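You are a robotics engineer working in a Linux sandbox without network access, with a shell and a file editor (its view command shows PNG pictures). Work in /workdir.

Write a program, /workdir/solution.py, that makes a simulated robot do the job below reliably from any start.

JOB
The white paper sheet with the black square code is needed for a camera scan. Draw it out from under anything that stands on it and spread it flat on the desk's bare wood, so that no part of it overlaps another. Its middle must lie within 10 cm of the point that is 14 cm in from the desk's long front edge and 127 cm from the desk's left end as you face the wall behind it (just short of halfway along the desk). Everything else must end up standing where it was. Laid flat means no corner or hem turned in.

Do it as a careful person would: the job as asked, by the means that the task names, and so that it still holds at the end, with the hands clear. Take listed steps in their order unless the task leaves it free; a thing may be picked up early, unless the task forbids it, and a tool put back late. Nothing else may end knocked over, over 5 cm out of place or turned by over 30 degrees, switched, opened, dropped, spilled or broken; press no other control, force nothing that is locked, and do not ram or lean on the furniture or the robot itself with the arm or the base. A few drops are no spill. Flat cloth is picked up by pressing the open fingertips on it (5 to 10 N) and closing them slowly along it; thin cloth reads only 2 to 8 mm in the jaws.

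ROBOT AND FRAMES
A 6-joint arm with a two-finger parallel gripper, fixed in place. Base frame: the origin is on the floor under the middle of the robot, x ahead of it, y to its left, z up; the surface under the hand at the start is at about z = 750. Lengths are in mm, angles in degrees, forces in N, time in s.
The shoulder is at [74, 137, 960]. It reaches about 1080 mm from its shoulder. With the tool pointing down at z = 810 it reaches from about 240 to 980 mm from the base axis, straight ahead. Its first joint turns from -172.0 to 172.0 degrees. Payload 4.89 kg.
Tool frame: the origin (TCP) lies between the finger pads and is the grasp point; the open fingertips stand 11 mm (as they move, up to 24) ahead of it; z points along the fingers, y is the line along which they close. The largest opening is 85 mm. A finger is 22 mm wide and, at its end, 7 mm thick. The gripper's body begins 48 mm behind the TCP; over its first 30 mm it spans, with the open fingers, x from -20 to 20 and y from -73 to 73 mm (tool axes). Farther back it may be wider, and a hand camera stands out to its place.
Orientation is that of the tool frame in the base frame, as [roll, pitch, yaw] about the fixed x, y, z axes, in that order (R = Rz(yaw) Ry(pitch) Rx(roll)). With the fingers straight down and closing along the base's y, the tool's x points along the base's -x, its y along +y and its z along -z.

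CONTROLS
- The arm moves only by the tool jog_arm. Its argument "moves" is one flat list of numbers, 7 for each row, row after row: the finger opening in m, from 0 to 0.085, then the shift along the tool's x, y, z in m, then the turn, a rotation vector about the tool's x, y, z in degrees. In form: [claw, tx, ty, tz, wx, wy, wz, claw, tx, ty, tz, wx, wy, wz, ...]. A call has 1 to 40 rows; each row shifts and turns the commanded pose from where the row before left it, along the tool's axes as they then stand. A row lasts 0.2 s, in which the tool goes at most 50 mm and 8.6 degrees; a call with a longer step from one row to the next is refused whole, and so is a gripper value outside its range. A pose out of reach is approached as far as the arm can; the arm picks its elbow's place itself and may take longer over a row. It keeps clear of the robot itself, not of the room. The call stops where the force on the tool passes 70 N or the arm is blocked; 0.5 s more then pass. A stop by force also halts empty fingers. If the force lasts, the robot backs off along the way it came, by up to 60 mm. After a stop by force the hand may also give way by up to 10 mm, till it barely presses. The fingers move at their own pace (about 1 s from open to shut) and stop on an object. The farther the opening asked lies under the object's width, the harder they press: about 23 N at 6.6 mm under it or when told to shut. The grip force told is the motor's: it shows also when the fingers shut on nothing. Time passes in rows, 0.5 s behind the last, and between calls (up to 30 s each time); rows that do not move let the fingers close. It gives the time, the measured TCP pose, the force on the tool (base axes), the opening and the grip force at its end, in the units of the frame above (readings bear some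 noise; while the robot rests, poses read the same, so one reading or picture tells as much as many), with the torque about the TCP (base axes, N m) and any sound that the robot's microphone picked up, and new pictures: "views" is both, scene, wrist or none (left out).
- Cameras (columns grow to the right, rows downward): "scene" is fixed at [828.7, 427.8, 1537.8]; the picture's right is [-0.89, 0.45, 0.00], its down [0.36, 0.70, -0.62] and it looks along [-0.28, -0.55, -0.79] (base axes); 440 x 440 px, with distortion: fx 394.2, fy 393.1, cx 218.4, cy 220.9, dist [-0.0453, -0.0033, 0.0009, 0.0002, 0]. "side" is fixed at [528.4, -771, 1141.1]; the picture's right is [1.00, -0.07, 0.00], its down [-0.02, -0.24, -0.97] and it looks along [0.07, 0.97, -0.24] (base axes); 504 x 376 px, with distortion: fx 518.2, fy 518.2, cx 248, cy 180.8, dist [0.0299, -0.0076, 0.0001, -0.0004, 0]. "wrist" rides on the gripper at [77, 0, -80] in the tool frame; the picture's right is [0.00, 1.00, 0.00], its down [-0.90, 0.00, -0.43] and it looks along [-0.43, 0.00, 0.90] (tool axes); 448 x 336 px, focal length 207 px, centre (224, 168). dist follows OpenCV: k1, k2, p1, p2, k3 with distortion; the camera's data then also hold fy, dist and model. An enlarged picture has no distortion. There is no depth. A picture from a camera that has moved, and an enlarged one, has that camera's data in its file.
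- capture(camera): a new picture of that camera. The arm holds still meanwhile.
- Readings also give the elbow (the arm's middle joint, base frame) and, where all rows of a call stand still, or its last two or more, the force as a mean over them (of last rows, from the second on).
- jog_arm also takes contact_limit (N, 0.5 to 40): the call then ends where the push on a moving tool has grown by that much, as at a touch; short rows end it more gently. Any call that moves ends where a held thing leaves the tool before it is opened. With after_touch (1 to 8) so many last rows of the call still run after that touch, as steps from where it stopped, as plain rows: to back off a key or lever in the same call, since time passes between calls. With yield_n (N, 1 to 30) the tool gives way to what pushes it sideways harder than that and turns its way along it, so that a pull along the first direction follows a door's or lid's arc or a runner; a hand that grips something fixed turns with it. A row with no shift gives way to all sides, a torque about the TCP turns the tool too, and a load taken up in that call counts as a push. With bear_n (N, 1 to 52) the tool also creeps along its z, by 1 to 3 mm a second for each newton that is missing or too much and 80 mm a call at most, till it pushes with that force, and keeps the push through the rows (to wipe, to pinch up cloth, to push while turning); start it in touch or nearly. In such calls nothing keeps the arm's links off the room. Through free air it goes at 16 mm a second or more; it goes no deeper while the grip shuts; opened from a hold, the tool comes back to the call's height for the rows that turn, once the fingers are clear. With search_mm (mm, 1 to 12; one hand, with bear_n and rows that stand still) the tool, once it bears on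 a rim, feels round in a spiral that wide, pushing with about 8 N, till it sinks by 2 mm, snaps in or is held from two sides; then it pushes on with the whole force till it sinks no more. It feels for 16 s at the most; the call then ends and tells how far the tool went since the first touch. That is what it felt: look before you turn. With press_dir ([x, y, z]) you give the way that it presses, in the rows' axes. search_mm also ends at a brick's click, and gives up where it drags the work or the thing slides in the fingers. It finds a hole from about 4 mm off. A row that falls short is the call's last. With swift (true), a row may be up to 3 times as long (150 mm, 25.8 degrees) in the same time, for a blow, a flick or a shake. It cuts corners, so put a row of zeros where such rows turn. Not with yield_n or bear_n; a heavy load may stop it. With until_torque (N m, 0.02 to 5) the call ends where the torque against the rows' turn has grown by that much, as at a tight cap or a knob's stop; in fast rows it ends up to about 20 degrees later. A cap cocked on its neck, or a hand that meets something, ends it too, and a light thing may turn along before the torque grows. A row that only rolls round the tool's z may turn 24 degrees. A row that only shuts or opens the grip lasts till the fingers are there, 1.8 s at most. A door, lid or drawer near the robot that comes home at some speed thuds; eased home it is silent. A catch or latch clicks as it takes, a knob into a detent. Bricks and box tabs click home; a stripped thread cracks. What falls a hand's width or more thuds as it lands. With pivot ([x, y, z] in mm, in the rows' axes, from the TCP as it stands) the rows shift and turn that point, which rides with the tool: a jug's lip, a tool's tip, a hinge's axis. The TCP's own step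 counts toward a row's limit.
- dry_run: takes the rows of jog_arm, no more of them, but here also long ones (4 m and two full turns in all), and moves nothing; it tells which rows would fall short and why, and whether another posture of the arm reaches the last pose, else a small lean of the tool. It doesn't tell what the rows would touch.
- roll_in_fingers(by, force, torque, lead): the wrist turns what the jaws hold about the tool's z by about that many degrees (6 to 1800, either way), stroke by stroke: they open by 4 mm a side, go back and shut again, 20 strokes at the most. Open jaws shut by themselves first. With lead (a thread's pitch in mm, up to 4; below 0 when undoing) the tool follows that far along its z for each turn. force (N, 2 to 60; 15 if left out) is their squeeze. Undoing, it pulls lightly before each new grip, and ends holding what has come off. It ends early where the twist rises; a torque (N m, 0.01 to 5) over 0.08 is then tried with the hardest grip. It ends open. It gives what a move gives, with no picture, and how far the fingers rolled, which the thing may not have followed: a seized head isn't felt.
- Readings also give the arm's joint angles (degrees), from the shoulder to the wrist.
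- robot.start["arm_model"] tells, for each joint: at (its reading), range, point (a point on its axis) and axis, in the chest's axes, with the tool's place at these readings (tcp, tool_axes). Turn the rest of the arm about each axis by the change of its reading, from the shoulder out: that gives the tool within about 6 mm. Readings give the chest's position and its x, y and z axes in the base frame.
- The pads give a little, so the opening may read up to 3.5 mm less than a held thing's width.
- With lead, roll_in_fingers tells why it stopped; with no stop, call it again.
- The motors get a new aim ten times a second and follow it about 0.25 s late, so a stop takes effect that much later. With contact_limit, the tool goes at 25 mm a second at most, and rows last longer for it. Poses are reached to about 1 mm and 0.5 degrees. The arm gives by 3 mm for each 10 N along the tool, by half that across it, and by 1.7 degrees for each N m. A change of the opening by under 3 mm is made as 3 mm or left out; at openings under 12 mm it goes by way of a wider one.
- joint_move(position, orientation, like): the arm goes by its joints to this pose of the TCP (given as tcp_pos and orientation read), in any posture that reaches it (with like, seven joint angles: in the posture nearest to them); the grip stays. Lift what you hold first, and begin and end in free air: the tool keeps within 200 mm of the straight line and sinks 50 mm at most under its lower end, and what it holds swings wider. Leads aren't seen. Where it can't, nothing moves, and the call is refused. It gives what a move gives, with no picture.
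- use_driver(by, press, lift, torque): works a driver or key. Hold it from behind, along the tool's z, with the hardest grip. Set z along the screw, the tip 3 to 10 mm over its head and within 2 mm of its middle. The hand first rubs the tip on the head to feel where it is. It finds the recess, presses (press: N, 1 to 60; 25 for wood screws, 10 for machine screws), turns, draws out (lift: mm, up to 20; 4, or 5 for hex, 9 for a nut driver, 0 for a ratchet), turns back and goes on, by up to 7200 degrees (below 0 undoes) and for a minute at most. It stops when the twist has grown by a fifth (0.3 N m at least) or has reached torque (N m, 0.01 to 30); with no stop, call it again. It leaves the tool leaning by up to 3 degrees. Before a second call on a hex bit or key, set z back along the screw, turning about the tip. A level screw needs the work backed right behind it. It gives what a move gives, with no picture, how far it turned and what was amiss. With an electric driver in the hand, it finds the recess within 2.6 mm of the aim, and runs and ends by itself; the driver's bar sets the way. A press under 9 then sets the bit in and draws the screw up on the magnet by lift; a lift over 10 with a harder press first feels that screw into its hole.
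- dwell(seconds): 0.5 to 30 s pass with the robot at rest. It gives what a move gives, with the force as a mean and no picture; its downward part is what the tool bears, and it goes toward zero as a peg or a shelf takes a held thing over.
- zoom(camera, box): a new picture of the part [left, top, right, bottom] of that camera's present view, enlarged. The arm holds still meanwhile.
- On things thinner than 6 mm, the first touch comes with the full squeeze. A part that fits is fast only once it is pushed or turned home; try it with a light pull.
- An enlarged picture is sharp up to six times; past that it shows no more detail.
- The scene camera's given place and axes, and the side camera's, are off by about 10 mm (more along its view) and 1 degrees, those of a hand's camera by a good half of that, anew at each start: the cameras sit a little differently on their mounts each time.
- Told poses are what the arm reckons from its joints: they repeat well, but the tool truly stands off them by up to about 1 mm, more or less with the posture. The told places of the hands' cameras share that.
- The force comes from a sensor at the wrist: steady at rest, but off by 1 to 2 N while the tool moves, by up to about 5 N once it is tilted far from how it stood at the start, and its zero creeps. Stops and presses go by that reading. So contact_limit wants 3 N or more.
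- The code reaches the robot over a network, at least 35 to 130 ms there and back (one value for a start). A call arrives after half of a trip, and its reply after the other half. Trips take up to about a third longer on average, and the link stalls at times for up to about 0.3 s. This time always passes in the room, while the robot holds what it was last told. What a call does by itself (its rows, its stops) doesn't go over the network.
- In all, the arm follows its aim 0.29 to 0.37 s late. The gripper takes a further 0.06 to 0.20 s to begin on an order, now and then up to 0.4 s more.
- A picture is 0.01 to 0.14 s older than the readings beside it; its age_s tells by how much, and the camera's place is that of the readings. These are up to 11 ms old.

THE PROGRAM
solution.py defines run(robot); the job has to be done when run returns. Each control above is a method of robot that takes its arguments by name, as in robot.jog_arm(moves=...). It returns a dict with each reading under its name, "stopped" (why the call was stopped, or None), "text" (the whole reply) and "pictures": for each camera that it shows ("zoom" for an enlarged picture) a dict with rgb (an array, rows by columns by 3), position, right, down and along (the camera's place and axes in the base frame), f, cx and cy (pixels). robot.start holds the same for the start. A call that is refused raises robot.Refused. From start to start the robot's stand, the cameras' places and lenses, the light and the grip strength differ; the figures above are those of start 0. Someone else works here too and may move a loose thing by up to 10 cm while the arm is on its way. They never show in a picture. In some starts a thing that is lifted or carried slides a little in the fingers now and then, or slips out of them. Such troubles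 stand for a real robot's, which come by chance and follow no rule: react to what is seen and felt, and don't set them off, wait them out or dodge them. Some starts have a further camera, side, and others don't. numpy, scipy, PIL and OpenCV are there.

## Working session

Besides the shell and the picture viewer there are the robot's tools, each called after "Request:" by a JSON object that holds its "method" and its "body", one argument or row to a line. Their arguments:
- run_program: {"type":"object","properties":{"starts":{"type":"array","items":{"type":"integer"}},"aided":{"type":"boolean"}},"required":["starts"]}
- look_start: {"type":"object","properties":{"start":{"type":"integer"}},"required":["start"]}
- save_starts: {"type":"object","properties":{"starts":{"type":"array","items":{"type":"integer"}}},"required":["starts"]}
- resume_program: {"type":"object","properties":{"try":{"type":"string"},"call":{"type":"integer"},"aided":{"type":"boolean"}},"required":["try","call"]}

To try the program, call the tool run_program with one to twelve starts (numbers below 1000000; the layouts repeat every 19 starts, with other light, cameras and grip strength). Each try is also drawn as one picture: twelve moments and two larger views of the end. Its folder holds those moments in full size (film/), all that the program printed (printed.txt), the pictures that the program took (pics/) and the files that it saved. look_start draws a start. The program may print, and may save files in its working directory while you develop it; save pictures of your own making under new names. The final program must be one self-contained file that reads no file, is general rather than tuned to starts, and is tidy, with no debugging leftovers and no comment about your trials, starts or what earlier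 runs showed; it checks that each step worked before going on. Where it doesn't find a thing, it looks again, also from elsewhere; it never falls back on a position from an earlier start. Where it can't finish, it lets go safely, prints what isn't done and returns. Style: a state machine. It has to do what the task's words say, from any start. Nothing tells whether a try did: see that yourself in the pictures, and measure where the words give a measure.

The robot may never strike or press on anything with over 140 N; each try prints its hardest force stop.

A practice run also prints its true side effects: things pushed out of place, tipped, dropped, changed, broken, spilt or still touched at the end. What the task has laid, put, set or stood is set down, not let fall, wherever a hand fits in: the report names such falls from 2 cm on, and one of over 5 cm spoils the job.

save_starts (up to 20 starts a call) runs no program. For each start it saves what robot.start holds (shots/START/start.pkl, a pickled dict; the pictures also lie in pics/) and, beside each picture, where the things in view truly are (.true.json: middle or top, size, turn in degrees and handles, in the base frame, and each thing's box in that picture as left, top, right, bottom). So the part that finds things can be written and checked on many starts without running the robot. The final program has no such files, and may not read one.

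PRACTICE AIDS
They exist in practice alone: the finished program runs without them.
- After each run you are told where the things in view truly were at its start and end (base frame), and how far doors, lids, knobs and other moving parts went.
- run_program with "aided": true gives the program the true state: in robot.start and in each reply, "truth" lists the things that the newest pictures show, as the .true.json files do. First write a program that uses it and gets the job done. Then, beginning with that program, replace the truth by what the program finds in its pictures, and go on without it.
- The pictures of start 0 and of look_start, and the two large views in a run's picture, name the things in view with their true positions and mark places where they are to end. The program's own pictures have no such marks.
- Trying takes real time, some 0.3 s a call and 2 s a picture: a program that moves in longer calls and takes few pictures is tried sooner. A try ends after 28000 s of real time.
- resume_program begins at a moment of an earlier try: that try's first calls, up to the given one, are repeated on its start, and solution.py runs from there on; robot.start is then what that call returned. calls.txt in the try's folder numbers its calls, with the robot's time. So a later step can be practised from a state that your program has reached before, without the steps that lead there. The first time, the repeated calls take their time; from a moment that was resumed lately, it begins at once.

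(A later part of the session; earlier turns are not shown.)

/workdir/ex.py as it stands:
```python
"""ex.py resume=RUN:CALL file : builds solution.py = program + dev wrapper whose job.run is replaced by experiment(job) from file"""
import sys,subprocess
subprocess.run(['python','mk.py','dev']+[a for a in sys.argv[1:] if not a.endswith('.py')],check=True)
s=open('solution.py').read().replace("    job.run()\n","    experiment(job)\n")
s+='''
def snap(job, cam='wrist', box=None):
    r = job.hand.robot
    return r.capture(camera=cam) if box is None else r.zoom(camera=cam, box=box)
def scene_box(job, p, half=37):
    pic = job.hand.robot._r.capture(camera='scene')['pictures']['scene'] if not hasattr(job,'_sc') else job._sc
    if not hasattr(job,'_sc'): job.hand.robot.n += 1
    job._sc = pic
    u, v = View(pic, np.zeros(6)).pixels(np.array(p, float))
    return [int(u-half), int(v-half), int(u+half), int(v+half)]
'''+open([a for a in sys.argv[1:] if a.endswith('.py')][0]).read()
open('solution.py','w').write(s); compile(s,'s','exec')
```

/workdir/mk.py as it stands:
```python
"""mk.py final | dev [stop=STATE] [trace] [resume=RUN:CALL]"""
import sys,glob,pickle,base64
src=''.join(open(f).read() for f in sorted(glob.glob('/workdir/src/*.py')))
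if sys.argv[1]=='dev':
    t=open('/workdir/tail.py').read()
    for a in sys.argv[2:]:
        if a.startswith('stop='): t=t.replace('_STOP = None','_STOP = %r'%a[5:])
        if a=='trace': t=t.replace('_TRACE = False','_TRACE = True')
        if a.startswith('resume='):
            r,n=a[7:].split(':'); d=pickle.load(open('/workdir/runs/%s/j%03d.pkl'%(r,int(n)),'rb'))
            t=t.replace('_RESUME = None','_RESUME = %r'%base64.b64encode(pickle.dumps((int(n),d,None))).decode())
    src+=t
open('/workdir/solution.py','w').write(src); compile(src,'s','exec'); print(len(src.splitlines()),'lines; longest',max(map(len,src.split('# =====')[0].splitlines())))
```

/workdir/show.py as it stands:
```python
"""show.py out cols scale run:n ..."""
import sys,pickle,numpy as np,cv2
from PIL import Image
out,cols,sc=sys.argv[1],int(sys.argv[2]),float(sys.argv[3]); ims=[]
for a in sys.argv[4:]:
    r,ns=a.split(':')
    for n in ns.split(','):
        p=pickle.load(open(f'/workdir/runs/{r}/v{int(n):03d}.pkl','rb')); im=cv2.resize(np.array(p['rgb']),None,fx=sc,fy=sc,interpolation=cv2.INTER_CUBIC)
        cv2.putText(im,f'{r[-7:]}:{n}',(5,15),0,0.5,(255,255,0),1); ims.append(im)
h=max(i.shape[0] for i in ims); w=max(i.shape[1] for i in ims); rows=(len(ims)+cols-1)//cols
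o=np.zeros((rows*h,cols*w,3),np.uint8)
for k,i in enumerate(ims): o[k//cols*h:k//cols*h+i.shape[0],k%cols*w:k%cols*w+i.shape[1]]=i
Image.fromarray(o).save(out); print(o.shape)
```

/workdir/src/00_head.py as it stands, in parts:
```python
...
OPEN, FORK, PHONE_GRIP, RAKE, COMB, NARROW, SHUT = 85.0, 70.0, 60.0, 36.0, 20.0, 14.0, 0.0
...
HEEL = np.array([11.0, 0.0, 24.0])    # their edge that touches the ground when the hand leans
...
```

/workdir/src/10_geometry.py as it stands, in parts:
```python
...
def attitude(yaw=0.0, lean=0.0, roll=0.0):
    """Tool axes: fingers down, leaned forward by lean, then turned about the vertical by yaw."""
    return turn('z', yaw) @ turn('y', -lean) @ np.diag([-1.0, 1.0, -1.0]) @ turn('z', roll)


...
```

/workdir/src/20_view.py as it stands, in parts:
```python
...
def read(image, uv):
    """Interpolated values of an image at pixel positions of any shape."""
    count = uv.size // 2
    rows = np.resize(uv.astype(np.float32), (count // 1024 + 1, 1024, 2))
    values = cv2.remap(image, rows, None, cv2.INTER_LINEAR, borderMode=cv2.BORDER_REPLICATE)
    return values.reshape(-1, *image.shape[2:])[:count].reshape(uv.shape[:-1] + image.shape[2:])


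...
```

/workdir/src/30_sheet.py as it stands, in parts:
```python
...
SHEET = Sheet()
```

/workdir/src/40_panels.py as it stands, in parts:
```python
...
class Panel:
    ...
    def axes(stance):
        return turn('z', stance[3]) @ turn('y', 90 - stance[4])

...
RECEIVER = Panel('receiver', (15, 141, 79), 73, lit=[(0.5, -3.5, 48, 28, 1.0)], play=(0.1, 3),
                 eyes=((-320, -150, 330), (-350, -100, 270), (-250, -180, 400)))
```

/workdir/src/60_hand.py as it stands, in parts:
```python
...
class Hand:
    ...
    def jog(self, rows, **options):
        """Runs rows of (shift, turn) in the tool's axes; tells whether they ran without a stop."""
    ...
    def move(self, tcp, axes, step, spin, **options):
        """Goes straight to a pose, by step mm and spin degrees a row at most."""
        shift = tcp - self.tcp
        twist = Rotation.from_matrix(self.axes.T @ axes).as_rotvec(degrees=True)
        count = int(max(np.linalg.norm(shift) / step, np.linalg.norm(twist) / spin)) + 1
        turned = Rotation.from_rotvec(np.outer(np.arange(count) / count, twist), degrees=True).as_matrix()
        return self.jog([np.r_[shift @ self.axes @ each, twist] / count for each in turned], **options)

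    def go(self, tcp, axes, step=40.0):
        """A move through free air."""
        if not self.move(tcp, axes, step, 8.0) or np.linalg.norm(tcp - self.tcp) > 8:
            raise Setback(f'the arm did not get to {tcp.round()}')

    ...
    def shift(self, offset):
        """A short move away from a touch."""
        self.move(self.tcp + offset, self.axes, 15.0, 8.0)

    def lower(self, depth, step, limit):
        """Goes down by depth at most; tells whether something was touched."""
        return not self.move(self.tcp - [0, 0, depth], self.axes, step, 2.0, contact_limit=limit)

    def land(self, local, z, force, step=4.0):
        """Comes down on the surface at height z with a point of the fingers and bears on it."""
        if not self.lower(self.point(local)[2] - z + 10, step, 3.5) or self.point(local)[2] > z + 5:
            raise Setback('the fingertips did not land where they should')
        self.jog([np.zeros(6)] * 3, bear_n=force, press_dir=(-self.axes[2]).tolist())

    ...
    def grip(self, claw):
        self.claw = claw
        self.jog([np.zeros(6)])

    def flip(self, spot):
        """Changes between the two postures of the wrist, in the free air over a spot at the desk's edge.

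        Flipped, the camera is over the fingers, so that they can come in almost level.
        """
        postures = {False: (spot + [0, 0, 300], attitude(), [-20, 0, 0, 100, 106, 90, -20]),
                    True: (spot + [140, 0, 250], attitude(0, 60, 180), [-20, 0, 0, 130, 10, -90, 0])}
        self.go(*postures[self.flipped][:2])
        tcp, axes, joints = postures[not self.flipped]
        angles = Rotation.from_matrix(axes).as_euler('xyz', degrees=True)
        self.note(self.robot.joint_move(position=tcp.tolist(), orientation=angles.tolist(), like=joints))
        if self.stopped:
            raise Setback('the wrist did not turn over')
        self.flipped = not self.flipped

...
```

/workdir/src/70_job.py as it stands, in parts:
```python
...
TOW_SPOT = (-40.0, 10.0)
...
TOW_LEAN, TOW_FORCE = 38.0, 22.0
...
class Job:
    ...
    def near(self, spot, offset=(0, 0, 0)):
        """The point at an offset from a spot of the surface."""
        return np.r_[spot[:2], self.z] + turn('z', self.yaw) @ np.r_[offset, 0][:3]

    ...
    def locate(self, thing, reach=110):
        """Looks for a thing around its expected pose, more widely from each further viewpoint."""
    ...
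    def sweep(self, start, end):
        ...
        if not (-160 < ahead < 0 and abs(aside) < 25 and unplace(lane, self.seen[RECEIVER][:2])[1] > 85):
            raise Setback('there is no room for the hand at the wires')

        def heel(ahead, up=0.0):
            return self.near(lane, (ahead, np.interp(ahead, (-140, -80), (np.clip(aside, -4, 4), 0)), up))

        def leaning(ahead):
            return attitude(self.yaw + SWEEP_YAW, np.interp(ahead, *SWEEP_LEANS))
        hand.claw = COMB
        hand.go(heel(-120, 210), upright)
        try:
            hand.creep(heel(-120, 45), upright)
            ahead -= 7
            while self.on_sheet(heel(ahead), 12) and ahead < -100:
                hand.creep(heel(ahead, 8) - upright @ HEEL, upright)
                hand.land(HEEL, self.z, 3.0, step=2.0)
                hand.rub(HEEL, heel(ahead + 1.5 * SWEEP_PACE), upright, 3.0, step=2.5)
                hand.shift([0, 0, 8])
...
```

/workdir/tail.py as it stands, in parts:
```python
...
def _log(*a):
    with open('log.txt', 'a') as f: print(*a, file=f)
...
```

View /tmp/a.png

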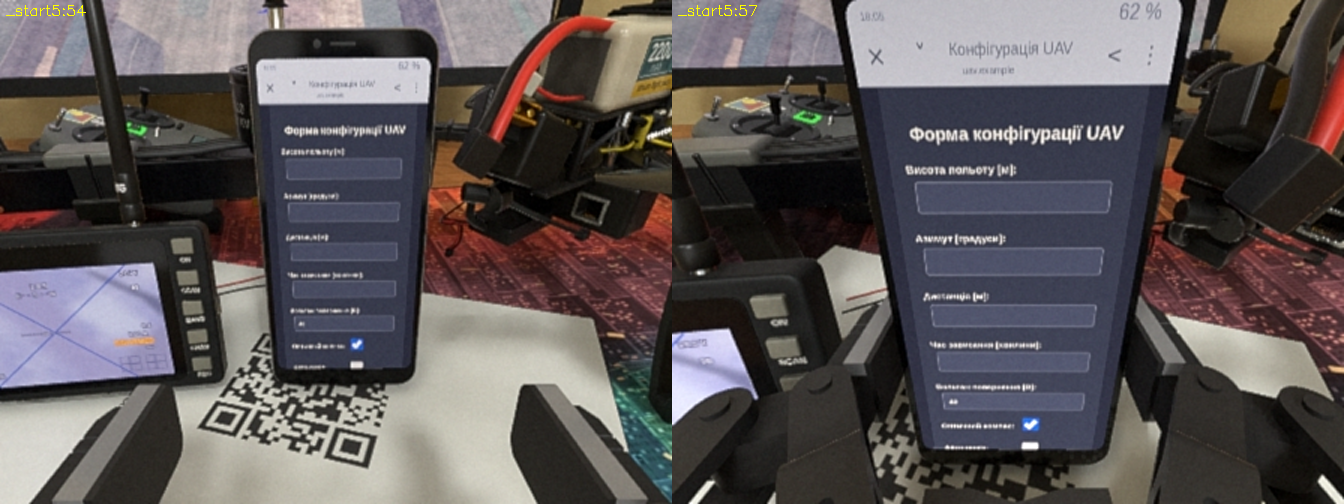

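```bash
cd /workdir && rm /tmp/a.png; ls runs/046_start9/v1[89]* | tr '\n' ' '; python show.py /tmp/a.png 2 1.6 046_start9:84,93,187,191; for r in 041_start{0,1,3,5,7,11} 039_start{0,2,4,5,7,8}; do grep -o "sheet([^)]*)" runs/$r/log.txt | tail -1; done | tr '\n' ' '
```

```text
runs/046_start9/v189.pkl runs/046_start9/v191.pkl runs/046_start9/v193.pkl runs/046_start9/v197.pkl runs/046_start9/v199.pkl sheet(614,-28,0.2 top750 c0=750) sheet(614,-134,0.6 top750 c0=750) sheet(613,-32,0.0 top750 c0=750) sheet(613,-80,0.7 top758 c0=750) sheet(612,-132,0.6 top751 c0=751) sheet(612,-76,1.2 top758 c0=752) sheet(610,-27,0.2 top760 c0=752) sheet(616,-80,1.2 top756 c0=750) sheet(612,-124,0.2 top760 c0=754) sheet(613,-83,0.8 top761 c0=751) sheet(608,-131,1.5 top769 c0=761) sheet(614,-78,0.0 top755 c0=750) Traceback (most recent call last):
  File "/workdir/show.py", line 8, in <module>
    p=pickle.load(open(f'/workdir/runs/{r}/v{int(n):03d}.pkl','rb')); im=cv2.resize(np.array(p['rgb']),None,fx=sc,fy=sc,interpolation=cv2.INTER_CUBIC)
                  ~~~~^^^^^^^^^^^^^^^^^^^^^^^^^^^^^^^^^^^^^^^^^^^^^
FileNotFoundError: [Errno 2] No such file or directory: '/workdir/runs/046_start9/v187.pkl'
```

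```bash
cd /workdir && python show.py /tmp/a.png 2 1.6 046_start9:84,93,189,191
```

```text
(1076, 1434, 3)
```

View /tmp/a.png

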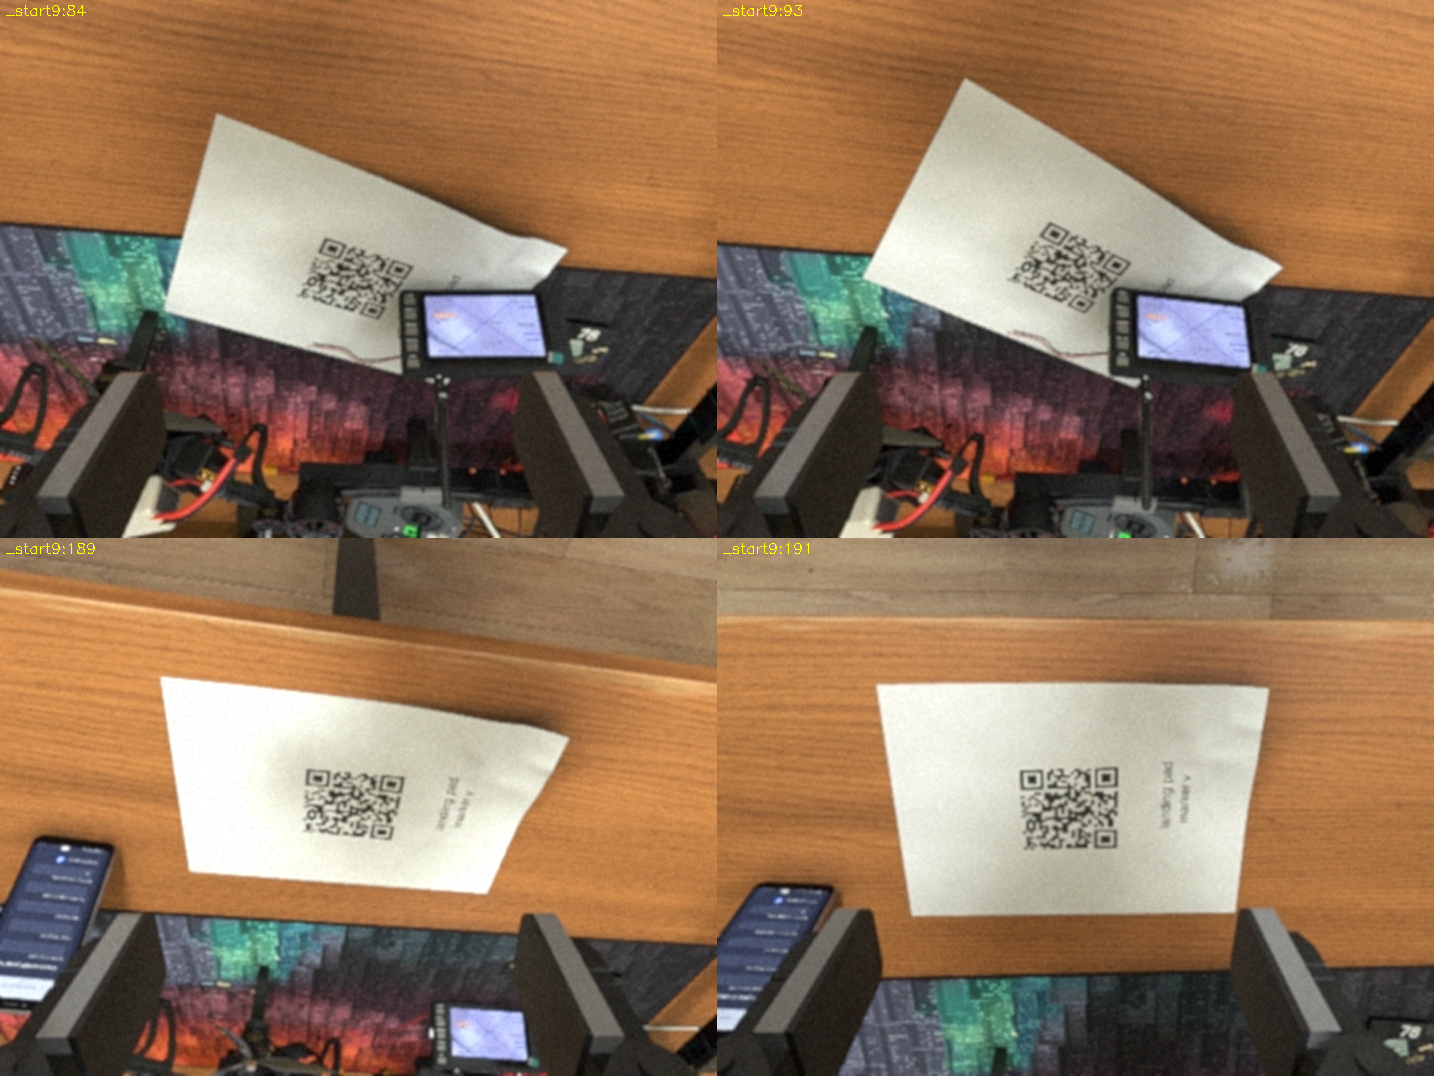

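```bash
cd /workdir && cat > e1.py <<'P'
def experiment(job):
    hand = job.hand; job.locate(SHEET)
    home = job.home[RECEIVER]
    spot = np.r_[job.near(home, TOW_SPOT)[:2], job.yaw]; axes = attitude(spot[2], TOW_LEAN)
    hand.claw = RAKE
    for offset, step in (((-210, -100, 125), 40), ((-90, -5, 35), 30), ((0, 0, 17), 20)):
        hand.go(job.near(spot, offset) - axes @ HEEL, axes, step)
    offs = [(0,0),(1,-2),(-1,2),(2,1),(-2,-1),(0,-3)]
    for mode in ('ramp', 'plain'):
        for o in offs:
            _log('---', mode, o)
            hand.go(job.near(spot, o + (12,)) - axes @ HEEL, axes, 10)
            hand.lower(25, 4.0, 3.5)
            for f in ((5, 10, 15, 19, 22) if mode == 'ramp' else (22,)):
                hand.jog([np.zeros(6)] * (2 if mode == 'ramp' else 3), bear_n=f, press_dir=(-hand.axes[2]).tolist())
            hand.shift([0, 0, 12])
P
python ex.py trace resume=046_start9:66 e1.py; cat > ld.sh <<'P'
#!/bin/bash
grep "^---\|bear_n\|contact_limit" runs/$1/log.txt | sed 's/black([^)]*)//; s/red j([^)]*)//; s/usb s([^)]*)//; s/small([^)]*)//; s/big([^)]*)//; s/phone([^)]*)//; s/video([^)]*)//; s/{.*}//; s/stopped in.*aske//; s/  */ /g; s/, /,/g; s/\] \[[^]]*\] F/] F/; s/ jog//' | cut -c1-120
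P
chmod +x ld.sh
```

```text
1307 lines; longest 113
```

Request:
{"method": "resume_program", "body": {
  "try": "046_start9",
  "call": 66,
  "aided": true
}}

```text
start 9: the program crashed; ended at 128 s after 17 calls; force stops 0; side effects: phone was pushed out of place; picture: runs/047_start9/film.png
truly, at the start (base frame, mm): marker sheet middle [917.0, 63.0, 753.0], its own corners [[877.0, 240.0, 753.0], [763.0, -34.0, 753.0], [957.0, -115.0, 753.0], [1071.0, 159.0, 754.0]], 100% lying open; desk front strip top [600.0, -320.0, 750.0], turned -90.0 degrees; propeller nut middle [659.0, 397.0, 907.0], turned -90.0 degrees; aisle side heavy motor middle [659.0, 397.0, 860.0], turned to -0.0 degrees (shut 0.0, open 360.0); usb stick middle [844.0, 294.0, 758.0], turned -4.0 degrees
truly, at the end (base frame, mm): marker sheet middle [916.0, 64.0, 754.0], its own corners [[878.0, 240.0, 760.0], [761.0, -31.0, 753.0], [954.0, -114.0, 753.0], [1071.0, 159.0, 753.0]], 100% lying open; desk front strip top [600.0, -320.0, 750.0], turned -90.0 degrees; video receiver middle [939.0, 172.0, 793.0], turned -89.0 degrees; receiver channel button middle [928.0, 110.0, 784.0], slid to -0.0 (shut 0.0, open 1.0); receiver record button middle [924.0, 110.0, 771.0], slid to -0.0 (shut 0.0, open 1.0); receiver band button middle [932.0, 111.0, 798.0], slid to -0.0 (shut 0.0, open 1.0); receiver search button middle [936.0, 111.0, 811.0], slid to -0.0 (shut 0.0, open 1.0); receiver stand middle [979.0, 173.0, 770.0], turned to 58.0 degrees (shut 0.0, open 58.0); receiver power button middle [940.0, 111.0, 825.0], slid to -0.0 (shut 0.0, open 1.0); outer whip aerial middle [962.0, 208.0, 877.0], turned to -0.0 degrees (shut 0.0, open 75.0); inner whip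 aerial middle [962.0, 131.0, 875.0], turned to -0.0 degrees (shut 0.0, open 75.0); usb stick middle [844.0, 294.0, 758.0], turned -4.0 degrees; black jumper wire middle [1005.0, 77.0, 754.0]; red jumper wire middle [1017.0, 74.0, 754.0]; inner heavy motor middle [1035.0, 64.0, 864.0], turned to -0.0 degrees (shut 0.0, open 360.0); propeller nut middle [1035.0, 64.0, 911.0], turned -90.0 degrees
truly, parts that move: aisle side heavy motor turns from 0 (shut) to 360 (open) degrees: -0 at the start, -0 to -0 on the way, -0 at the end; aisle side small motor turns from 0 (shut) to 360 (open) degrees: 0 at the start, 0 to 0 on the way, 0 at the end; battery strap turns from 0 (shut) to 150 (open) degrees: -0 at the start, -0 to -0 on the way, -0 at the end; outer small motor turns from 0 (shut) to 360 (open) degrees: -0 at the start, -0 to -0 on the way, -0 at the end; phone stand turns from 0 (shut) to 44 (open) degrees: 44 at the start, 43.8 to 44 on the way, 43.8 at the end; inner whip aerial turns from 0 (shut) to 75 (open) degrees: -0 at the start, -0 to -0 on the way, -0 at the end; outer whip aerial turns from 0 (shut) to 75 (open) degrees: -0 at the start, -0 to -0 on the way, -0 at the end; inner heavy motor turns from 0 (shut) to 360 (open) degrees: -0 at the start, -0 to -0 on the way, -0 at the end
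Traceback (most recent call last):
  File "solution.py", line 1307, in run
    experiment(job)
    ~~~~~~~~~~^^^^^
  File "solution.py", line 1329, in experiment
    hand.go(job.near(spot, o + (12,)) - axes @ HEEL, axes, 10)
    ~~~~~~~^^^^^^^^^^^^^^^^^^^^^^^^^^^^^^^^^^^^^^^^^^^^^^^^^^^
  File "solution.py", line 548, in go
    raise Setback(f'the arm did not get to {tcp.round()}')
<run_path>.Setback: the arm did not get to [894. 177. 790.]
```

```bash
cd /workdir && ./ld.sh $(ls -t runs | head -1)
```

```text
--- ramp (0,0)
 76 119.4 [892.3,179.5,778.3] F [0.9,-0.6,0.5] op 36.4 0.0 sheet(917,62,-22.6 top754 c0=753) 
 77 120.5 [892.2,179.5,778.1] F [-0.4,-0.9,6.7] op 36.4 0.3 sheet(917,62,-22.6 top754 c0=753) 
 78 121.6 [892.2,179.6,778.0] F [-0.7,-0.8,8.4] op 36.4 0.4 sheet(917,62,-22.6 top754 c0=753) 
 79 123.4 [893.0,179.6,778.2] F [-2.1,0.6,16.0] op 29.2 6.9 sheet(914,64,-24.2 top768 c0=753) 
 80 124.5 [893.1,179.1,777.5] F [-0.3,-0.5,18.7] op 35.6 2.3 sheet(915,63,-23.4 top766 c0=753) 
 81 126.2 [893.5,179.0,777.3] F [-3.0,-0.2,22.7] op 35.6 3.6 sheet(915,64,-23.6 top767 c0=754) 
--- ramp (1,-2)
```

```bash
cd /workdir && ls runs/047_start9 | head -20; tail -n 8 runs/047_start9/calls.txt | cut -c1-260; tail -n 2 runs/047_start9/log.txt | cut -c1-250; python - <<'P'
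import re,glob,collections
# opening in bear calls whose nominal claw is 36 or 20
for run in sorted(glob.glob('/workdir/runs/04[1-6]_start*')):
    out=[]
    for l in open(run+'/log.txt'):
        m=re.match(r'\s*(\d+) \S+ jog .* op ([\d.]+) ([\d.]+) \{.bear_n.: ([\d.]+)',l)
        if m and float(m.group(4))>=20: out.append('%s/%s'%(m.group(2),m.group(3)))
    print(run[-11:],' '.join(out))
P
```

```text
calls.txt
film
film.png
log.txt
pics
printed.txt
solution.py
v071.pkl
76 119.4 s jog_arm
77 120.5 s jog_arm
78 121.6 s jog_arm
79 123.4 s jog_arm
80 124.5 s jog_arm
81 126.2 s jog_arm
82 127.1 s jog_arm
83 128.1 s jog_arm
--- ramp (1, -2)
 83 128.1 jog [892.9, 177.0, 787.6] [-179.6, 38.1, -179.8] F [0.5, -1.0, -0.6] op 36.0 0.0  stopped in row 2: the held thing left the tool; the commanded pose is   
/041_start0 36.6/2.2 36.6/1.6 36.6/2.1 36.3/1.8 36.3/0.5 35.9/0.4
/041_start1 36.9/2.1 36.9/2.1 36.9/1.8 36.3/1.3 36.3/1.4 36.3/1.6
041_start11 36.7/2.0 37.3/2.4 36.4/0.1 36.4/0.6 36.7/1.5 37.3/2.6
/041_start3 36.3/2.5 36.3/1.7 36.3/1.6 36.3/0.8 36.3/1.4 36.3/1.9
/041_start5 37.1/2.9 36.7/1.6 36.7/0.9 36.7/1.8 36.7/0.9 37.1/2.4
/041_start7 36.7/2.4 36.7/2.0 36.7/2.0 36.0/0.7 37.2/1.9 37.2/2.3
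/042_start0 
/043_start5 37.1/2.9 36.4/0.4 37.1/2.8 36.7/1.6 36.7/2.3 36.7/1.9
/044_start7 34.9/1.9 34.3/1.0 34.9/2.1 34.9/2.6 34.3/1.9 34.3/1.5
/045_start0 36.6/1.6 35.9/0.1 36.6/2.0 36.6/1.3 36.3/1.1 36.3/1.4
045_start11 36.4/2.3 36.0/0.4 36.4/1.7 36.0/1.2 36.0/1.8 36.0/0.9
045_start13 36.4/2.4 35.9/1.1 36.4/1.1 36.4/1.6 36.4/1.9 35.9/0.7
/045_start3 36.3/1.9 36.0/0.7 36.3/1.2 36.3/1.2 36.0/0.8 36.3/1.5
/045_start5 37.1/3.2 36.0/0.9 36.4/2.4 36.7/2.2 36.4/1.2 36.0/1.6
/045_start7 36.4/2.7 36.0/1.0 36.4/1.9 36.7/2.1 36.4/1.9 36.4/2.0
/046_start1 36.9/1.7 36.3/0.1 36.3/0.6 36.3/1.1 36.3/0.7 36.3/0.7
/046_start2 35.5/3.5 35.1/1.5 35.1/2.8 35.1/2.8 35.1/1.8 35.1/2.2
/046_start4 36.4/1.6 36.0/0.8 36.4/1.9 36.8/2.2 36.4/1.7 36.4/1.4
/046_start6 36.8/1.9 36.0/0.6 36.4/1.5 36.8/2.0 36.4/1.2 36.4/1.0
/046_start8 36.4/2.0 36.4/1.3 36.4/1.7 36.4/1.9 36.4/1.3 36.4/1.0
/046_start9 35.2/0.1 36.0/1.0 36.4/2.0 36.8/2.3 36.4/1.7 36.0/0.9
```

```bash
cd /workdir && grep -l "held thing left" runs/0[34]*/log.txt | tr '\n' ' '; cat > e1.py <<'P'
def experiment(job):
    hand = job.hand; job.locate(SHEET)
    home = job.home[RECEIVER]
    spot = np.r_[job.near(home, TOW_SPOT)[:2], job.yaw]; axes = attitude(spot[2], TOW_LEAN)
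    hand.claw = RAKE
    for offset, step in (((-210, -100, 125), 40), ((-90, -5, 35), 30), ((0, 0, 17), 20)):
        hand.go(job.near(spot, offset) - axes @ HEEL, axes, step)
    offs = [(0,0),(1,-2),(-1,2),(2,1),(-2,-1),(0,-3),(0,0),(0,0)]
    for i, o in enumerate(offs):
        _log('---', o)
        hand.move(job.near(spot, o + (12,)) - axes @ HEEL, axes, 10, 8)
        hand.lower(25, 4.0, 3.5)
        for k, f in enumerate((22,) if i % 2 else (8, 15, 22, 26)):
            d = np.array([-0.3 if k % 2 == 0 else 0.3, 0, 0]) @ hand.axes
            hand.jog([np.r_[d, 0, 0, 0]] * 5, bear_n=f, press_dir=(-hand.axes[2]).tolist())
        hand.shift([0, 0, 12])
P
python ex.py trace resume=046_start9:66 e1.py
```

```text
runs/039_start0/log.txt runs/039_start2/log.txt runs/039_start5/log.txt runs/040_start7/log.txt runs/041_start11/log.txt runs/041_start5/log.txt runs/041_start7/log.txt runs/045_start5/log.txt runs/046_start2/log.txt runs/046_start9/log.txt runs/047_start9/log.txt 1307 lines; longest 113
```

Request:
{"method": "resume_program", "body": {
  "try": "046_start9",
  "call": 66,
  "aided": true
}}

```text
start 9: the program ran to its end; ended at 179 s after 52 calls; force stops 0; side effects: phone was pushed out of place; marker sheet is still touched; picture: runs/048_start9/film.png
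truly, at the start (base frame, mm): marker sheet middle [917.0, 63.0, 753.0], its own corners [[877.0, 240.0, 753.0], [763.0, -34.0, 753.0], [957.0, -115.0, 753.0], [1071.0, 159.0, 754.0]], 100% lying open; desk front strip top [600.0, -320.0, 750.0], turned -90.0 degrees; propeller nut middle [659.0, 397.0, 907.0], turned -90.0 degrees; aisle side heavy motor middle [659.0, 397.0, 860.0], turned to -0.0 degrees (shut 0.0, open 360.0); usb stick middle [844.0, 294.0, 758.0], turned -4.0 degrees
truly, at the end (base frame, mm): marker sheet middle [916.0, 63.0, 754.0], its own corners [[877.0, 239.0, 753.0], [762.0, -32.0, 753.0], [955.0, -114.0, 753.0], [1071.0, 159.0, 753.0]], 100% lying open; desk front strip top [600.0, -320.0, 750.0], turned -90.0 degrees; video receiver middle [939.0, 173.0, 793.0], turned -89.0 degrees; receiver record button middle [923.0, 111.0, 771.0], slid to -0.0 (shut 0.0, open 1.0); receiver channel button middle [928.0, 111.0, 784.0], slid to -0.0 (shut 0.0, open 1.0); receiver band button middle [932.0, 111.0, 798.0], slid to -0.0 (shut 0.0, open 1.0); receiver search button middle [936.0, 111.0, 811.0], slid to -0.0 (shut 0.0, open 1.0); receiver stand middle [979.0, 173.0, 770.0], turned to 58.0 degrees (shut 0.0, open 58.0); receiver power button middle [940.0, 111.0, 825.0], slid to -0.0 (shut 0.0, open 1.0); outer whip aerial middle [962.0, 208.0, 877.0], turned to -0.2 degrees (shut 0.0, open 75.0); usb stick middle [844.0, 294.0, 758.0], turned -4.0 degrees; inner whip aerial middle [962.0, 131.0, 875.0], turned to -0.2 degrees (shut 0.0, open 75.0); black jumper wire middle [1005.0, 77.0, 754.0]; red jumper wire middle [1017.0, 74.0, 754.0]; inner heavy motor middle [1036.0, 64.0, 864.0], turned to -0.0 degrees (shut 0.0, open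 360.0); propeller nut middle [1036.0, 64.0, 911.0], turned -90.0 degrees
truly, parts that move: aisle side heavy motor turns from 0 (shut) to 360 (open) degrees: -0 at the start, -0 to -0 on the way, -0 at the end; phone stand turns from 0 (shut) to 44 (open) degrees: 43.8 at the start, 43.8 to 43.8 on the way, 43.8 at the end; aisle side small motor turns from 0 (shut) to 360 (open) degrees: 0 at the start, 0 to 0 on the way, 0 at the end; outer small motor turns from 0 (shut) to 360 (open) degrees: -0 at the start, -0 to -0 on the way, -0 at the end; battery strap turns from 0 (shut) to 150 (open) degrees: -0 at the start, -0 to -0 on the way, -0 at the end; inner whip aerial turns from 0 (shut) to 75 (open) degrees: -0 at the start, -0.2 to -0 on the way, -0.2 at the end; outer whip aerial turns from 0 (shut) to 75 (open) degrees: -0 at the start, -0.2 to -0 on the way, -0.2 at the end; inner heavy motor turns from 0 (shut) to 360 (open) degrees: -0 at the start, -0 to -0 on the way, -0 at the end
```

```bash
cd /workdir && ./ld.sh $(ls -t runs | head -1)
```

```text
--- (0,0)
 76 119.2 [892.7,178.9,778.4] F [0.4,-0.7,0.3] op 36.4 0.1 sheet(917,62,-22.6 top754 c0=753) 
 77 120.9 [892.4,178.8,778.0] F [1.1,0.0,7.8] op 36.8 0.5 sheet(917,62,-22.6 top754 c0=753) 
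 78 123.2 [893.5,178.8,777.6] F [-0.8,-1.5,14.9] op 36.8 1.5 sheet(916,63,-23.0 top761 c0=755) 
 79 124.9 [893.3,178.6,777.4] F [2.5,-1.4,21.7] op 37.2 2.1 sheet(916,63,-23.0 top761 c0=755) 
 80 127.1 [893.3,178.7,777.4] F [-1.1,-1.7,25.7] op 37.2 3.6 sheet(916,63,-23.0 top761 c0=755) 
--- (1,-2)
 83 130.4 [893.7,177.1,779.0] F [0.8,-0.8,0.4] op 35.2 0.3 sheet(916,63,-23.0 top764 c0=753) 
 84 132.1 [893.5,176.9,778.0] F [-0.1,-1.1,22.8] op 36.8 2.1 sheet(916,63,-23.0 top763 c0=753) 
--- (-1,2)
 87 135.6 [890.9,181.0,778.7] F [0.7,-1.1,0.5] op 35.2 0.1 sheet(916,63,-23.0 top762 c0=753) 
 88 137.3 [890.7,180.9,778.4] F [1.3,-1.0,8.1] op 35.2 0.9 sheet(916,63,-23.0 top762 c0=753) 
 89 139.0 [890.8,180.8,778.2] F [-1.0,-1.3,14.9] op 36.0 1.1 sheet(916,63,-23.0 top762 c0=753) 
 90 140.7 [890.8,180.8,777.8] F [-0.9,-1.3,22.6] op 36.4 2.9 sheet(916,63,-23.0 top762 c0=753) 
 91 142.3 [891.2,181.0,777.6] F [-3.3,-1.5,26.1] op 37.2 4.7 sheet(916,63,-23.0 top762 c0=753) 
--- (2,1)
 94 145.8 [894.3,180.0,778.6] F [0.3,-0.5,0.3] op 35.2 0.2 sheet(916,63,-23.0 top763 c0=753) 
 95 147.5 [894.0,179.6,777.9] F [-0.3,-1.0,21.1] op 36.4 2.7 sheet(916,63,-23.0 top762 c0=753) 
--- (-2,-1)
 98 151.0 [890.3,178.2,778.6] F [-0.1,-0.7,0.8] op 35.2 0.1 sheet(916,63,-23.0 top762 c0=753) 
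 99 152.7 [889.9,178.1,778.2] F [1.4,-0.3,8.5] op 35.2 0.3 sheet(916,63,-23.0 top762 c0=753) 
100 154.3 [890.4,178.2,777.7] F [-1.6,-0.9,15.5] op 36.4 2.8 sheet(916,63,-23.0 top762 c0=753) 
101 156.0 [890.3,178.3,777.5] F [-0.5,-2.1,21.3] op 36.8 2.7 sheet(916,63,-23.0 top762 c0=753) 
102 157.7 [890.4,178.4,777.3] F [-3.7,-2.7,26.5] op 37.2 4.0 sheet(916,63,-23.0 top762 c0=753) 
--- (0,-3)
105 160.9 [892.7,176.4,778.5] F [-0.2,-0.8,0.6] op 35.2 0.7 sheet(916,63,-22.9 top763 c0=753) 
106 162.6 [892.3,176.1,777.8] F [-0.8,-0.3,20.9] op 36.0 2.1 sheet(916,63,-22.9 top763 c0=753) 
--- (0,0)
109 166.1 [892.5,178.8,778.4] F [0.3,-0.7,0.2] op 35.2 0.0 sheet(916,63,-22.9 top764 c0=753) 
110 167.8 [892.1,179.0,777.9] F [2.4,-1.5,8.3] op 35.6 1.2 sheet(916,63,-23.0 top764 c0=753) 
111 169.5 [892.2,179.1,777.6] F [-1.0,-0.8,15.4] op 36.4 1.6 sheet(916,63,-23.0 top763 c0=753) 
112 171.1 [892.1,179.2,777.4] F [-0.5,-0.7,21.3] op 36.8 3.1 sheet(916,63,-23.0 top763 c0=753) 
113 172.8 [892.1,179.5,777.3] F [-3.7,-0.7,26.3] op 37.6 4.0 sheet(916,63,-23.0 top763 c0=753) 
--- (0,0)
116 176.2 [893.3,178.6,778.8] F [0.5,-0.8,0.1] op 35.2 0.0 sheet(916,63,-23.0 top764 c0=753) 
117 177.9 [893.1,178.9,777.9] F [0.0,0.0,21.0] op 36.4 2.6 sheet(916,63,-23.0 top763 c0=753) 
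```

```bash
cd /workdir && for r in 039_start0 039_start2 039_start5 041_start11 041_start5 041_start7 045_start5 046_start2 046_start9; do awk -v r=$r '/^===/{s=$NF} /held thing left/{print r, s, prev; print "      ", substr($0,1,110)} {prev=substr($0,1,4) " " (match($0,/op [0-9.]+ [0-9.]+ (\{[^}]*\})?/)?substr($0,RSTART,RLENGTH):"")}' runs/$r/log.txt; done | sed 's/, /,/g; s/  */ /g'
```

```text
039_start0 DRAW_SHEET 76 op 36.3 1.7 {'bear_n': 22.0}
 77 130.5 jog [773.7,191.4,796.3] [179.1,36.5,-168.9] F [3.0,2.0,0.9] op 35.5 0.0 stopped in row 3: the
039_start2 DRAW_SHEET 76 op 35.5 2.3 {'bear_n': 22.0}
 77 125.6 jog [775.0,137.5,796.7] [179.7,36.2,-167.3] F [0.6,1.8,0.2] op 35.1 0.0 stopped in row 3: the
039_start5 DRAW_SHEET 76 op 36.0 0.3 {'bear_n': 22.0}
 77 127.0 jog [772.6,140.2,795.6] [179.0,36.5,-168.9] F [-0.9,0.5,-1.4] op 35.6 0.0 stopped in row 3: t
041_start11 DRAW_SHEET 147 op 37.3 2.6 {'bear_n': 22.0}
 148 225.4 jog [774.6,141.9,794.5] [179.4,36.2,179.4] F [0.8,0.4,-0.3] op 36.4 0.2 stopped in row 3: the
041_start5 DRAW_SHEET 159 op 37.1 2.4 {'bear_n': 22.0}
 160 238.2 jog [772.6,140.6,795.1] [179.8,36.3,180.0] F [-0.6,-0.4,-1.6] op 36.4 0.1 stopped in row 3: t
041_start7 DRAW_SHEET 97 op 37.2 2.3 {'bear_n': 22.0}
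 98 157.6 jog [774.2,90.3,795.2] [180.0,36.1,-180.0] F [-2.3,0.4,-0.2] op 35.5 0.1 stopped in row 3: th
045_start5 DRAW_SHEET 97 op 36.0 1.6 {'bear_n': 22.0}
 98 160.1 jog [773.0,135.9,795.5] [179.6,36.6,-173.2] F [-0.9,0.1,-1.5] op 35.6 0.0 stopped in row 3: t
046_start2 DRAW_SHEET 80 op 35.1 2.2 {'bear_n': 22.0}
 81 129.7 jog [775.2,135.0,796.0] [179.3,36.2,-173.5] F [0.8,1.7,0.0] op 34.8 0.1 stopped in row 3: the
046_start9 DRAW_SHEET 80 op 36.0 0.9 {'bear_n': 22.0}
 81 133.8 jog [772.8,185.2,794.3] [179.4,36.0,-173.1] F [0.3,-0.3,-0.9] op 35.2 0.1 stopped in row 3: t
```

```bash
cd /workdir && python - <<'P'
def sub(f,a,b):
    s=open(f).read(); assert s.count(a)==1,(f,a,s.count(a)); open(f,'w').write(s.replace(a,b))
J='src/70_job.py'
sub('src/60_hand.py',"""    def flip(self, spot):
""","""    def spread(self, claw):
        \"\"\"Comes to an opening from a narrower one, as jaws that last closed pinch what they are pressed on.\"\"\"
        self.grip(claw - 6)
        self.grip(claw)

    def flip(self, spot):
""")
sub(J,"hand.claw = RAKE\n","hand.spread(RAKE)\n")
sub(J,"hand.claw = COMB\n","hand.spread(COMB)\n")
P
cat > e1.py <<'P'
def experiment(job):
    hand = job.hand; job.locate(SHEET)
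    home = job.home[RECEIVER]
    spot = np.r_[job.near(home, TOW_SPOT)[:2], job.yaw]; axes = attitude(spot[2], TOW_LEAN)
    hand.spread(RAKE)
    for offset, step in (((-210, -100, 125), 40), ((-90, -5, 35), 30), ((0, 0, 17), 20)):
        hand.go(job.near(spot, offset) - axes @ HEEL, axes, step)
    offs = [(0,0),(1,-2),(-1,2),(2,1),(-2,-1),(0,-3),(0,0),(0,0)]
    for i, o in enumerate(offs):
        _log('---', o)
        hand.move(job.near(spot, o + (14,)) - axes @ HEEL, axes, 10, 8)
        if i: hand.grip(50); hand.spread(RAKE)
        hand.land(HEEL, job.z, 22.0)
        hand.jog([np.zeros(6)] * 6, bear_n=26, press_dir=(-hand.axes[2]).tolist())
        hand.shift([0, 0, 14])
P
python ex.py trace resume=046_start9:66 e1.py
```

```text
1312 lines; longest 113
```

Request:
{"method": "resume_program", "body": {
  "try": "046_start9",
  "call": 66,
  "aided": true
}}

```text
start 9: the program ran to its end; ended at 204 s after 71 calls; force stops 0; side effects: phone was pushed out of place; marker sheet is still touched; picture: runs/049_start9/film.png
truly, at the start (base frame, mm): marker sheet middle [917.0, 63.0, 753.0], its own corners [[877.0, 240.0, 753.0], [763.0, -34.0, 753.0], [957.0, -115.0, 753.0], [1071.0, 159.0, 754.0]], 100% lying open; desk front strip top [600.0, -320.0, 750.0], turned -90.0 degrees; propeller nut middle [659.0, 397.0, 907.0], turned -90.0 degrees; aisle side heavy motor middle [659.0, 397.0, 860.0], turned to -0.0 degrees (shut 0.0, open 360.0); usb stick middle [844.0, 294.0, 758.0], turned -4.0 degrees
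truly, at the end (base frame, mm): marker sheet middle [918.0, 66.0, 755.0], its own corners [[880.0, 236.0, 759.0], [761.0, -25.0, 754.0], [952.0, -112.0, 753.0], [1074.0, 158.0, 753.0]], 100% lying open; desk front strip top [600.0, -320.0, 750.0], turned -90.0 degrees; video receiver middle [943.0, 173.0, 793.0], turned -90.0 degrees; receiver record button middle [927.0, 111.0, 771.0], slid to -0.0 (shut 0.0, open 1.0); receiver channel button middle [931.0, 111.0, 784.0], slid to -0.0 (shut 0.0, open 1.0); receiver band button middle [935.0, 111.0, 798.0], slid to -0.0 (shut 0.0, open 1.0); receiver search button middle [940.0, 111.0, 811.0], slid to -0.0 (shut 0.0, open 1.0); receiver stand middle [982.0, 173.0, 770.0], turned to 58.0 degrees (shut 0.0, open 58.0); receiver power button middle [944.0, 111.0, 825.0], slid to -0.0 (shut 0.0, open 1.0); usb stick middle [844.0, 294.0, 758.0], turned -4.0 degrees; outer whip aerial middle [966.0, 208.0, 877.0], turned to -0.2 degrees (shut 0.0, open 75.0); inner whip aerial middle [966.0, 132.0, 875.0], turned to -0.2 degrees (shut 0.0, open 75.0); black jumper wire middle [1005.0, 77.0, 757.0]; red jumper wire middle [1016.0, 75.0, 756.0]; inner heavy motor middle [1037.0, 64.0, 864.0], turned to -0.0 degrees (shut 0.0, open 360.0); propeller nut middle [1037.0, 64.0, 911.0], turned -90.0 degrees
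truly, parts that move: aisle side heavy motor turns from 0 (shut) to 360 (open) degrees: -0 at the start, -0 to -0 on the way, -0 at the end; phone stand turns from 0 (shut) to 44 (open) degrees: 43.8 at the start, 43.8 to 43.8 on the way, 43.8 at the end; aisle side small motor turns from 0 (shut) to 360 (open) degrees: 0 at the start, 0 to 0 on the way, 0 at the end; outer small motor turns from 0 (shut) to 360 (open) degrees: -0 at the start, -0 to -0 on the way, -0 at the end; battery strap turns from 0 (shut) to 150 (open) degrees: -0 at the start, -0 to -0 on the way, -0 at the end; inner whip aerial turns from 0 (shut) to 75 (open) degrees: -0 at the start, -0.2 to -0 on the way, -0.2 at the end; outer whip aerial turns from 0 (shut) to 75 (open) degrees: -0 at the start, -0.2 to -0 on the way, -0.2 at the end; inner heavy motor turns from 0 (shut) to 360 (open) degrees: -0 at the start, -0 to -0 on the way, -0 at the end
```

```bash
cd /workdir && r=$(ls -t runs | head -1); ./ld.sh $r; grep -c "held thing" runs/$r/log.txt
```

```text
--- (0,0)
 78 122.2 [893.0,179.1,778.2] F [0.6,-0.7,0.1] op 36.4 0.0 sheet(917,62,-22.6 top754 c0=753) 
 79 124.2 [893.4,178.5,777.5] F [-0.5,-0.5,19.1] op 35.6 2.5 sheet(915,63,-23.3 top767 c0=753) 
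 80 126.0 [894.0,178.4,776.9] F [-1.6,-0.3,26.8] op 38.4 4.8 sheet(914,64,-23.5 top767 c0=753) 
--- (1,-2)
 86 133.0 [893.0,177.0,778.4] F [0.3,-0.4,0.6] op 36.4 0.1 sheet(916,63,-23.0 top763 c0=753) 
 87 134.9 [894.1,177.8,777.3] F [-0.4,0.4,18.1] op 38.8 2.6 sheet(913,64,-24.5 top773 c0=753) 
 88 137.3 [893.9,177.8,777.4] F [-1.4,0.2,25.9] op 37.2 4.6 sheet(913,64,-24.5 top773 c0=753) 
--- (-1,2)
 94 145.2 [891.3,182.0,778.7] F [0.4,-0.5,0.6] op 36.0 0.1 sheet(915,64,-23.6 top765 c0=753) 
 95 146.4 [891.2,182.1,778.1] F [-2.6,-0.7,19.5] op 36.8 1.9 sheet(915,64,-23.6 top765 c0=753) 
 96 148.9 [891.8,182.2,777.6] F [-3.4,-1.2,25.8] op 37.6 3.9 sheet(916,64,-23.7 top765 c0=753) 
--- (2,1)
102 156.1 [894.8,179.2,778.8] F [0.8,-0.6,0.6] op 36.0 0.1 sheet(916,64,-23.7 top767 c0=753) 
103 157.3 [894.9,180.1,777.7] F [-2.7,-0.2,19.7] op 37.2 2.1 sheet(916,64,-23.6 top766 c0=753) 
104 159.8 [895.4,180.2,777.6] F [-3.5,-0.5,26.2] op 36.8 4.1 sheet(916,64,-23.8 top766 c0=753) 
--- (-2,-1)
110 166.7 [890.2,177.6,778.4] F [0.3,-0.8,0.0] op 36.0 0.0 sheet(916,64,-23.8 top766 c0=753) 
111 168.0 [890.1,177.8,777.9] F [-2.7,-0.6,19.8] op 37.6 2.8 sheet(916,64,-23.8 top767 c0=753) 
112 169.9 [890.4,178.1,777.9] F [-3.1,-0.9,25.3] op 37.2 4.4 sheet(917,64,-23.6 top767 c0=753) 
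--- (0,-3)
118 177.0 [892.9,175.9,778.5] F [0.2,-0.5,0.7] op 36.0 0.8 sheet(917,64,-23.6 top766 c0=753) 
119 178.3 [892.8,175.9,777.8] F [-2.5,-0.7,19.8] op 37.2 2.8 sheet(917,64,-23.7 top767 c0=753) 
120 180.9 [893.6,175.7,777.7] F [-0.8,-1.5,23.3] op 34.8 0.0 sheet(915,64,-24.7 top774 c0=760) 
--- (0,0)
126 188.6 [892.7,178.8,778.6] F [0.0,-1.0,0.4] op 36.0 0.1 sheet(916,64,-23.9 top768 c0=753) 
127 190.6 [892.7,178.8,777.9] F [-2.5,0.3,19.4] op 37.2 1.5 sheet(917,64,-24.1 top768 c0=753) 
128 192.4 [892.7,179.1,777.6] F [-1.9,0.8,25.4] op 37.6 3.6 sheet(917,64,-24.0 top768 c0=753) 
--- (0,0)
134 199.6 [892.5,178.9,778.6] F [0.6,-0.8,0.2] op 36.0 0.1 sheet(917,64,-24.0 top768 c0=753) 
135 200.9 [892.7,179.4,777.8] F [-2.4,-0.3,19.8] op 37.2 2.8 sheet(917,64,-24.0 top768 c0=753) 
136 202.7 [893.0,179.2,777.6] F [-3.9,0.2,26.8] op 36.8 4.6 sheet(918,64,-23.9 top768 c0=753) 
7
```

```bash
cd /workdir && cat > e1.py <<'P'
def experiment(job):
    hand = job.hand; job.locate(SHEET)
    home = job.home[RECEIVER]
    spot = np.r_[job.near(home, TOW_SPOT)[:2], job.yaw]; axes = attitude(spot[2], TOW_LEAN)
    hand.claw = 30
    for offset, step in (((-210, -100, 125), 40), ((-90, -5, 35), 30), ((0, 0, 17), 20)):
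        hand.go(job.near(spot, offset) - axes @ HEEL, axes, step)
    offs = [(0,0),(1,-2),(-1,2),(2,1),(-2,-1),(0,0)]
    for i, o in enumerate(offs):
        _log('---', o)
        hand.move(job.near(spot, o + (14,)) - axes @ HEEL, axes, 10, 8)
        if i: hand.grip(50); hand.grip(30)
        hand.land(HEEL, job.z, 7.0)
        for claw, f, n in ((33.2, 14, 3), (36.4, 22, 3), (36.4, 24, 6)):
            hand.claw = claw
            hand.jog([np.zeros(6)] * n, bear_n=f, press_dir=(-hand.axes[2]).tolist())
        hand.shift([0, 0, 14])
P
python ex.py trace resume=046_start9:66 e1.py
```

```text
1312 lines; longest 113
```

Request:
{"method": "resume_program", "body": {
  "try": "046_start9",
  "call": 66,
  "aided": true
}}

```text
start 9: the program ran to its end; ended at 190 s after 60 calls; force stops 0; side effects: phone was pushed out of place; marker sheet is still touched; picture: runs/050_start9/film.png
truly, at the start (base frame, mm): marker sheet middle [917.0, 63.0, 753.0], its own corners [[877.0, 240.0, 753.0], [763.0, -34.0, 753.0], [957.0, -115.0, 753.0], [1071.0, 159.0, 754.0]], 100% lying open; desk front strip top [600.0, -320.0, 750.0], turned -90.0 degrees; propeller nut middle [659.0, 397.0, 907.0], turned -90.0 degrees; aisle side heavy motor middle [659.0, 397.0, 860.0], turned to -0.0 degrees (shut 0.0, open 360.0); usb stick middle [844.0, 294.0, 758.0], turned -4.0 degrees
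truly, at the end (base frame, mm): marker sheet middle [918.0, 63.0, 753.0], its own corners [[878.0, 240.0, 753.0], [764.0, -34.0, 753.0], [958.0, -115.0, 753.0], [1072.0, 159.0, 753.0]], 100% lying open; desk front strip top [600.0, -320.0, 750.0], turned -90.0 degrees; video receiver middle [940.0, 172.0, 793.0], turned -89.0 degrees; receiver record button middle [924.0, 110.0, 771.0], slid to -0.0 (shut 0.0, open 1.0); receiver channel button middle [929.0, 110.0, 784.0], slid to -0.0 (shut 0.0, open 1.0); receiver band button middle [933.0, 110.0, 798.0], slid to -0.0 (shut 0.0, open 1.0); receiver stand middle [980.0, 173.0, 770.0], turned to 58.0 degrees (shut 0.0, open 58.0); receiver search button middle [937.0, 110.0, 811.0], slid to -0.0 (shut 0.0, open 1.0); receiver power button middle [941.0, 111.0, 825.0], slid to -0.0 (shut 0.0, open 1.0); usb stick middle [844.0, 294.0, 758.0], turned -4.0 degrees; outer whip aerial middle [963.0, 208.0, 877.0], turned to -0.2 degrees (shut 0.0, open 75.0); inner whip aerial middle [963.0, 131.0, 875.0], turned to -0.2 degrees (shut 0.0, open 75.0); black jumper wire middle [1007.0, 77.0, 754.0]; red jumper wire middle [1018.0, 74.0, 754.0]; inner heavy motor middle [1037.0, 64.0, 864.0], turned to -0.0 degrees (shut 0.0, open 360.0); propeller nut middle [1037.0, 64.0, 911.0], turned -90.0 degrees
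truly, parts that move: aisle side heavy motor turns from 0 (shut) to 360 (open) degrees: -0 at the start, -0 to -0 on the way, -0 at the end; phone stand turns from 0 (shut) to 44 (open) degrees: 43.8 at the start, 43.8 to 43.8 on the way, 43.8 at the end; aisle side small motor turns from 0 (shut) to 360 (open) degrees: 0 at the start, 0 to 0 on the way, 0 at the end; outer small motor turns from 0 (shut) to 360 (open) degrees: -0 at the start, -0 to -0 on the way, -0 at the end; battery strap turns from 0 (shut) to 150 (open) degrees: -0 at the start, -0 to -0 on the way, -0 at the end; inner whip aerial turns from 0 (shut) to 75 (open) degrees: -0 at the start, -0.2 to -0 on the way, -0.2 at the end; outer whip aerial turns from 0 (shut) to 75 (open) degrees: -0 at the start, -0.2 to -0 on the way, -0.2 at the end; inner heavy motor turns from 0 (shut) to 360 (open) degrees: -0 at the start, -0 to -0 on the way, -0 at the end
```

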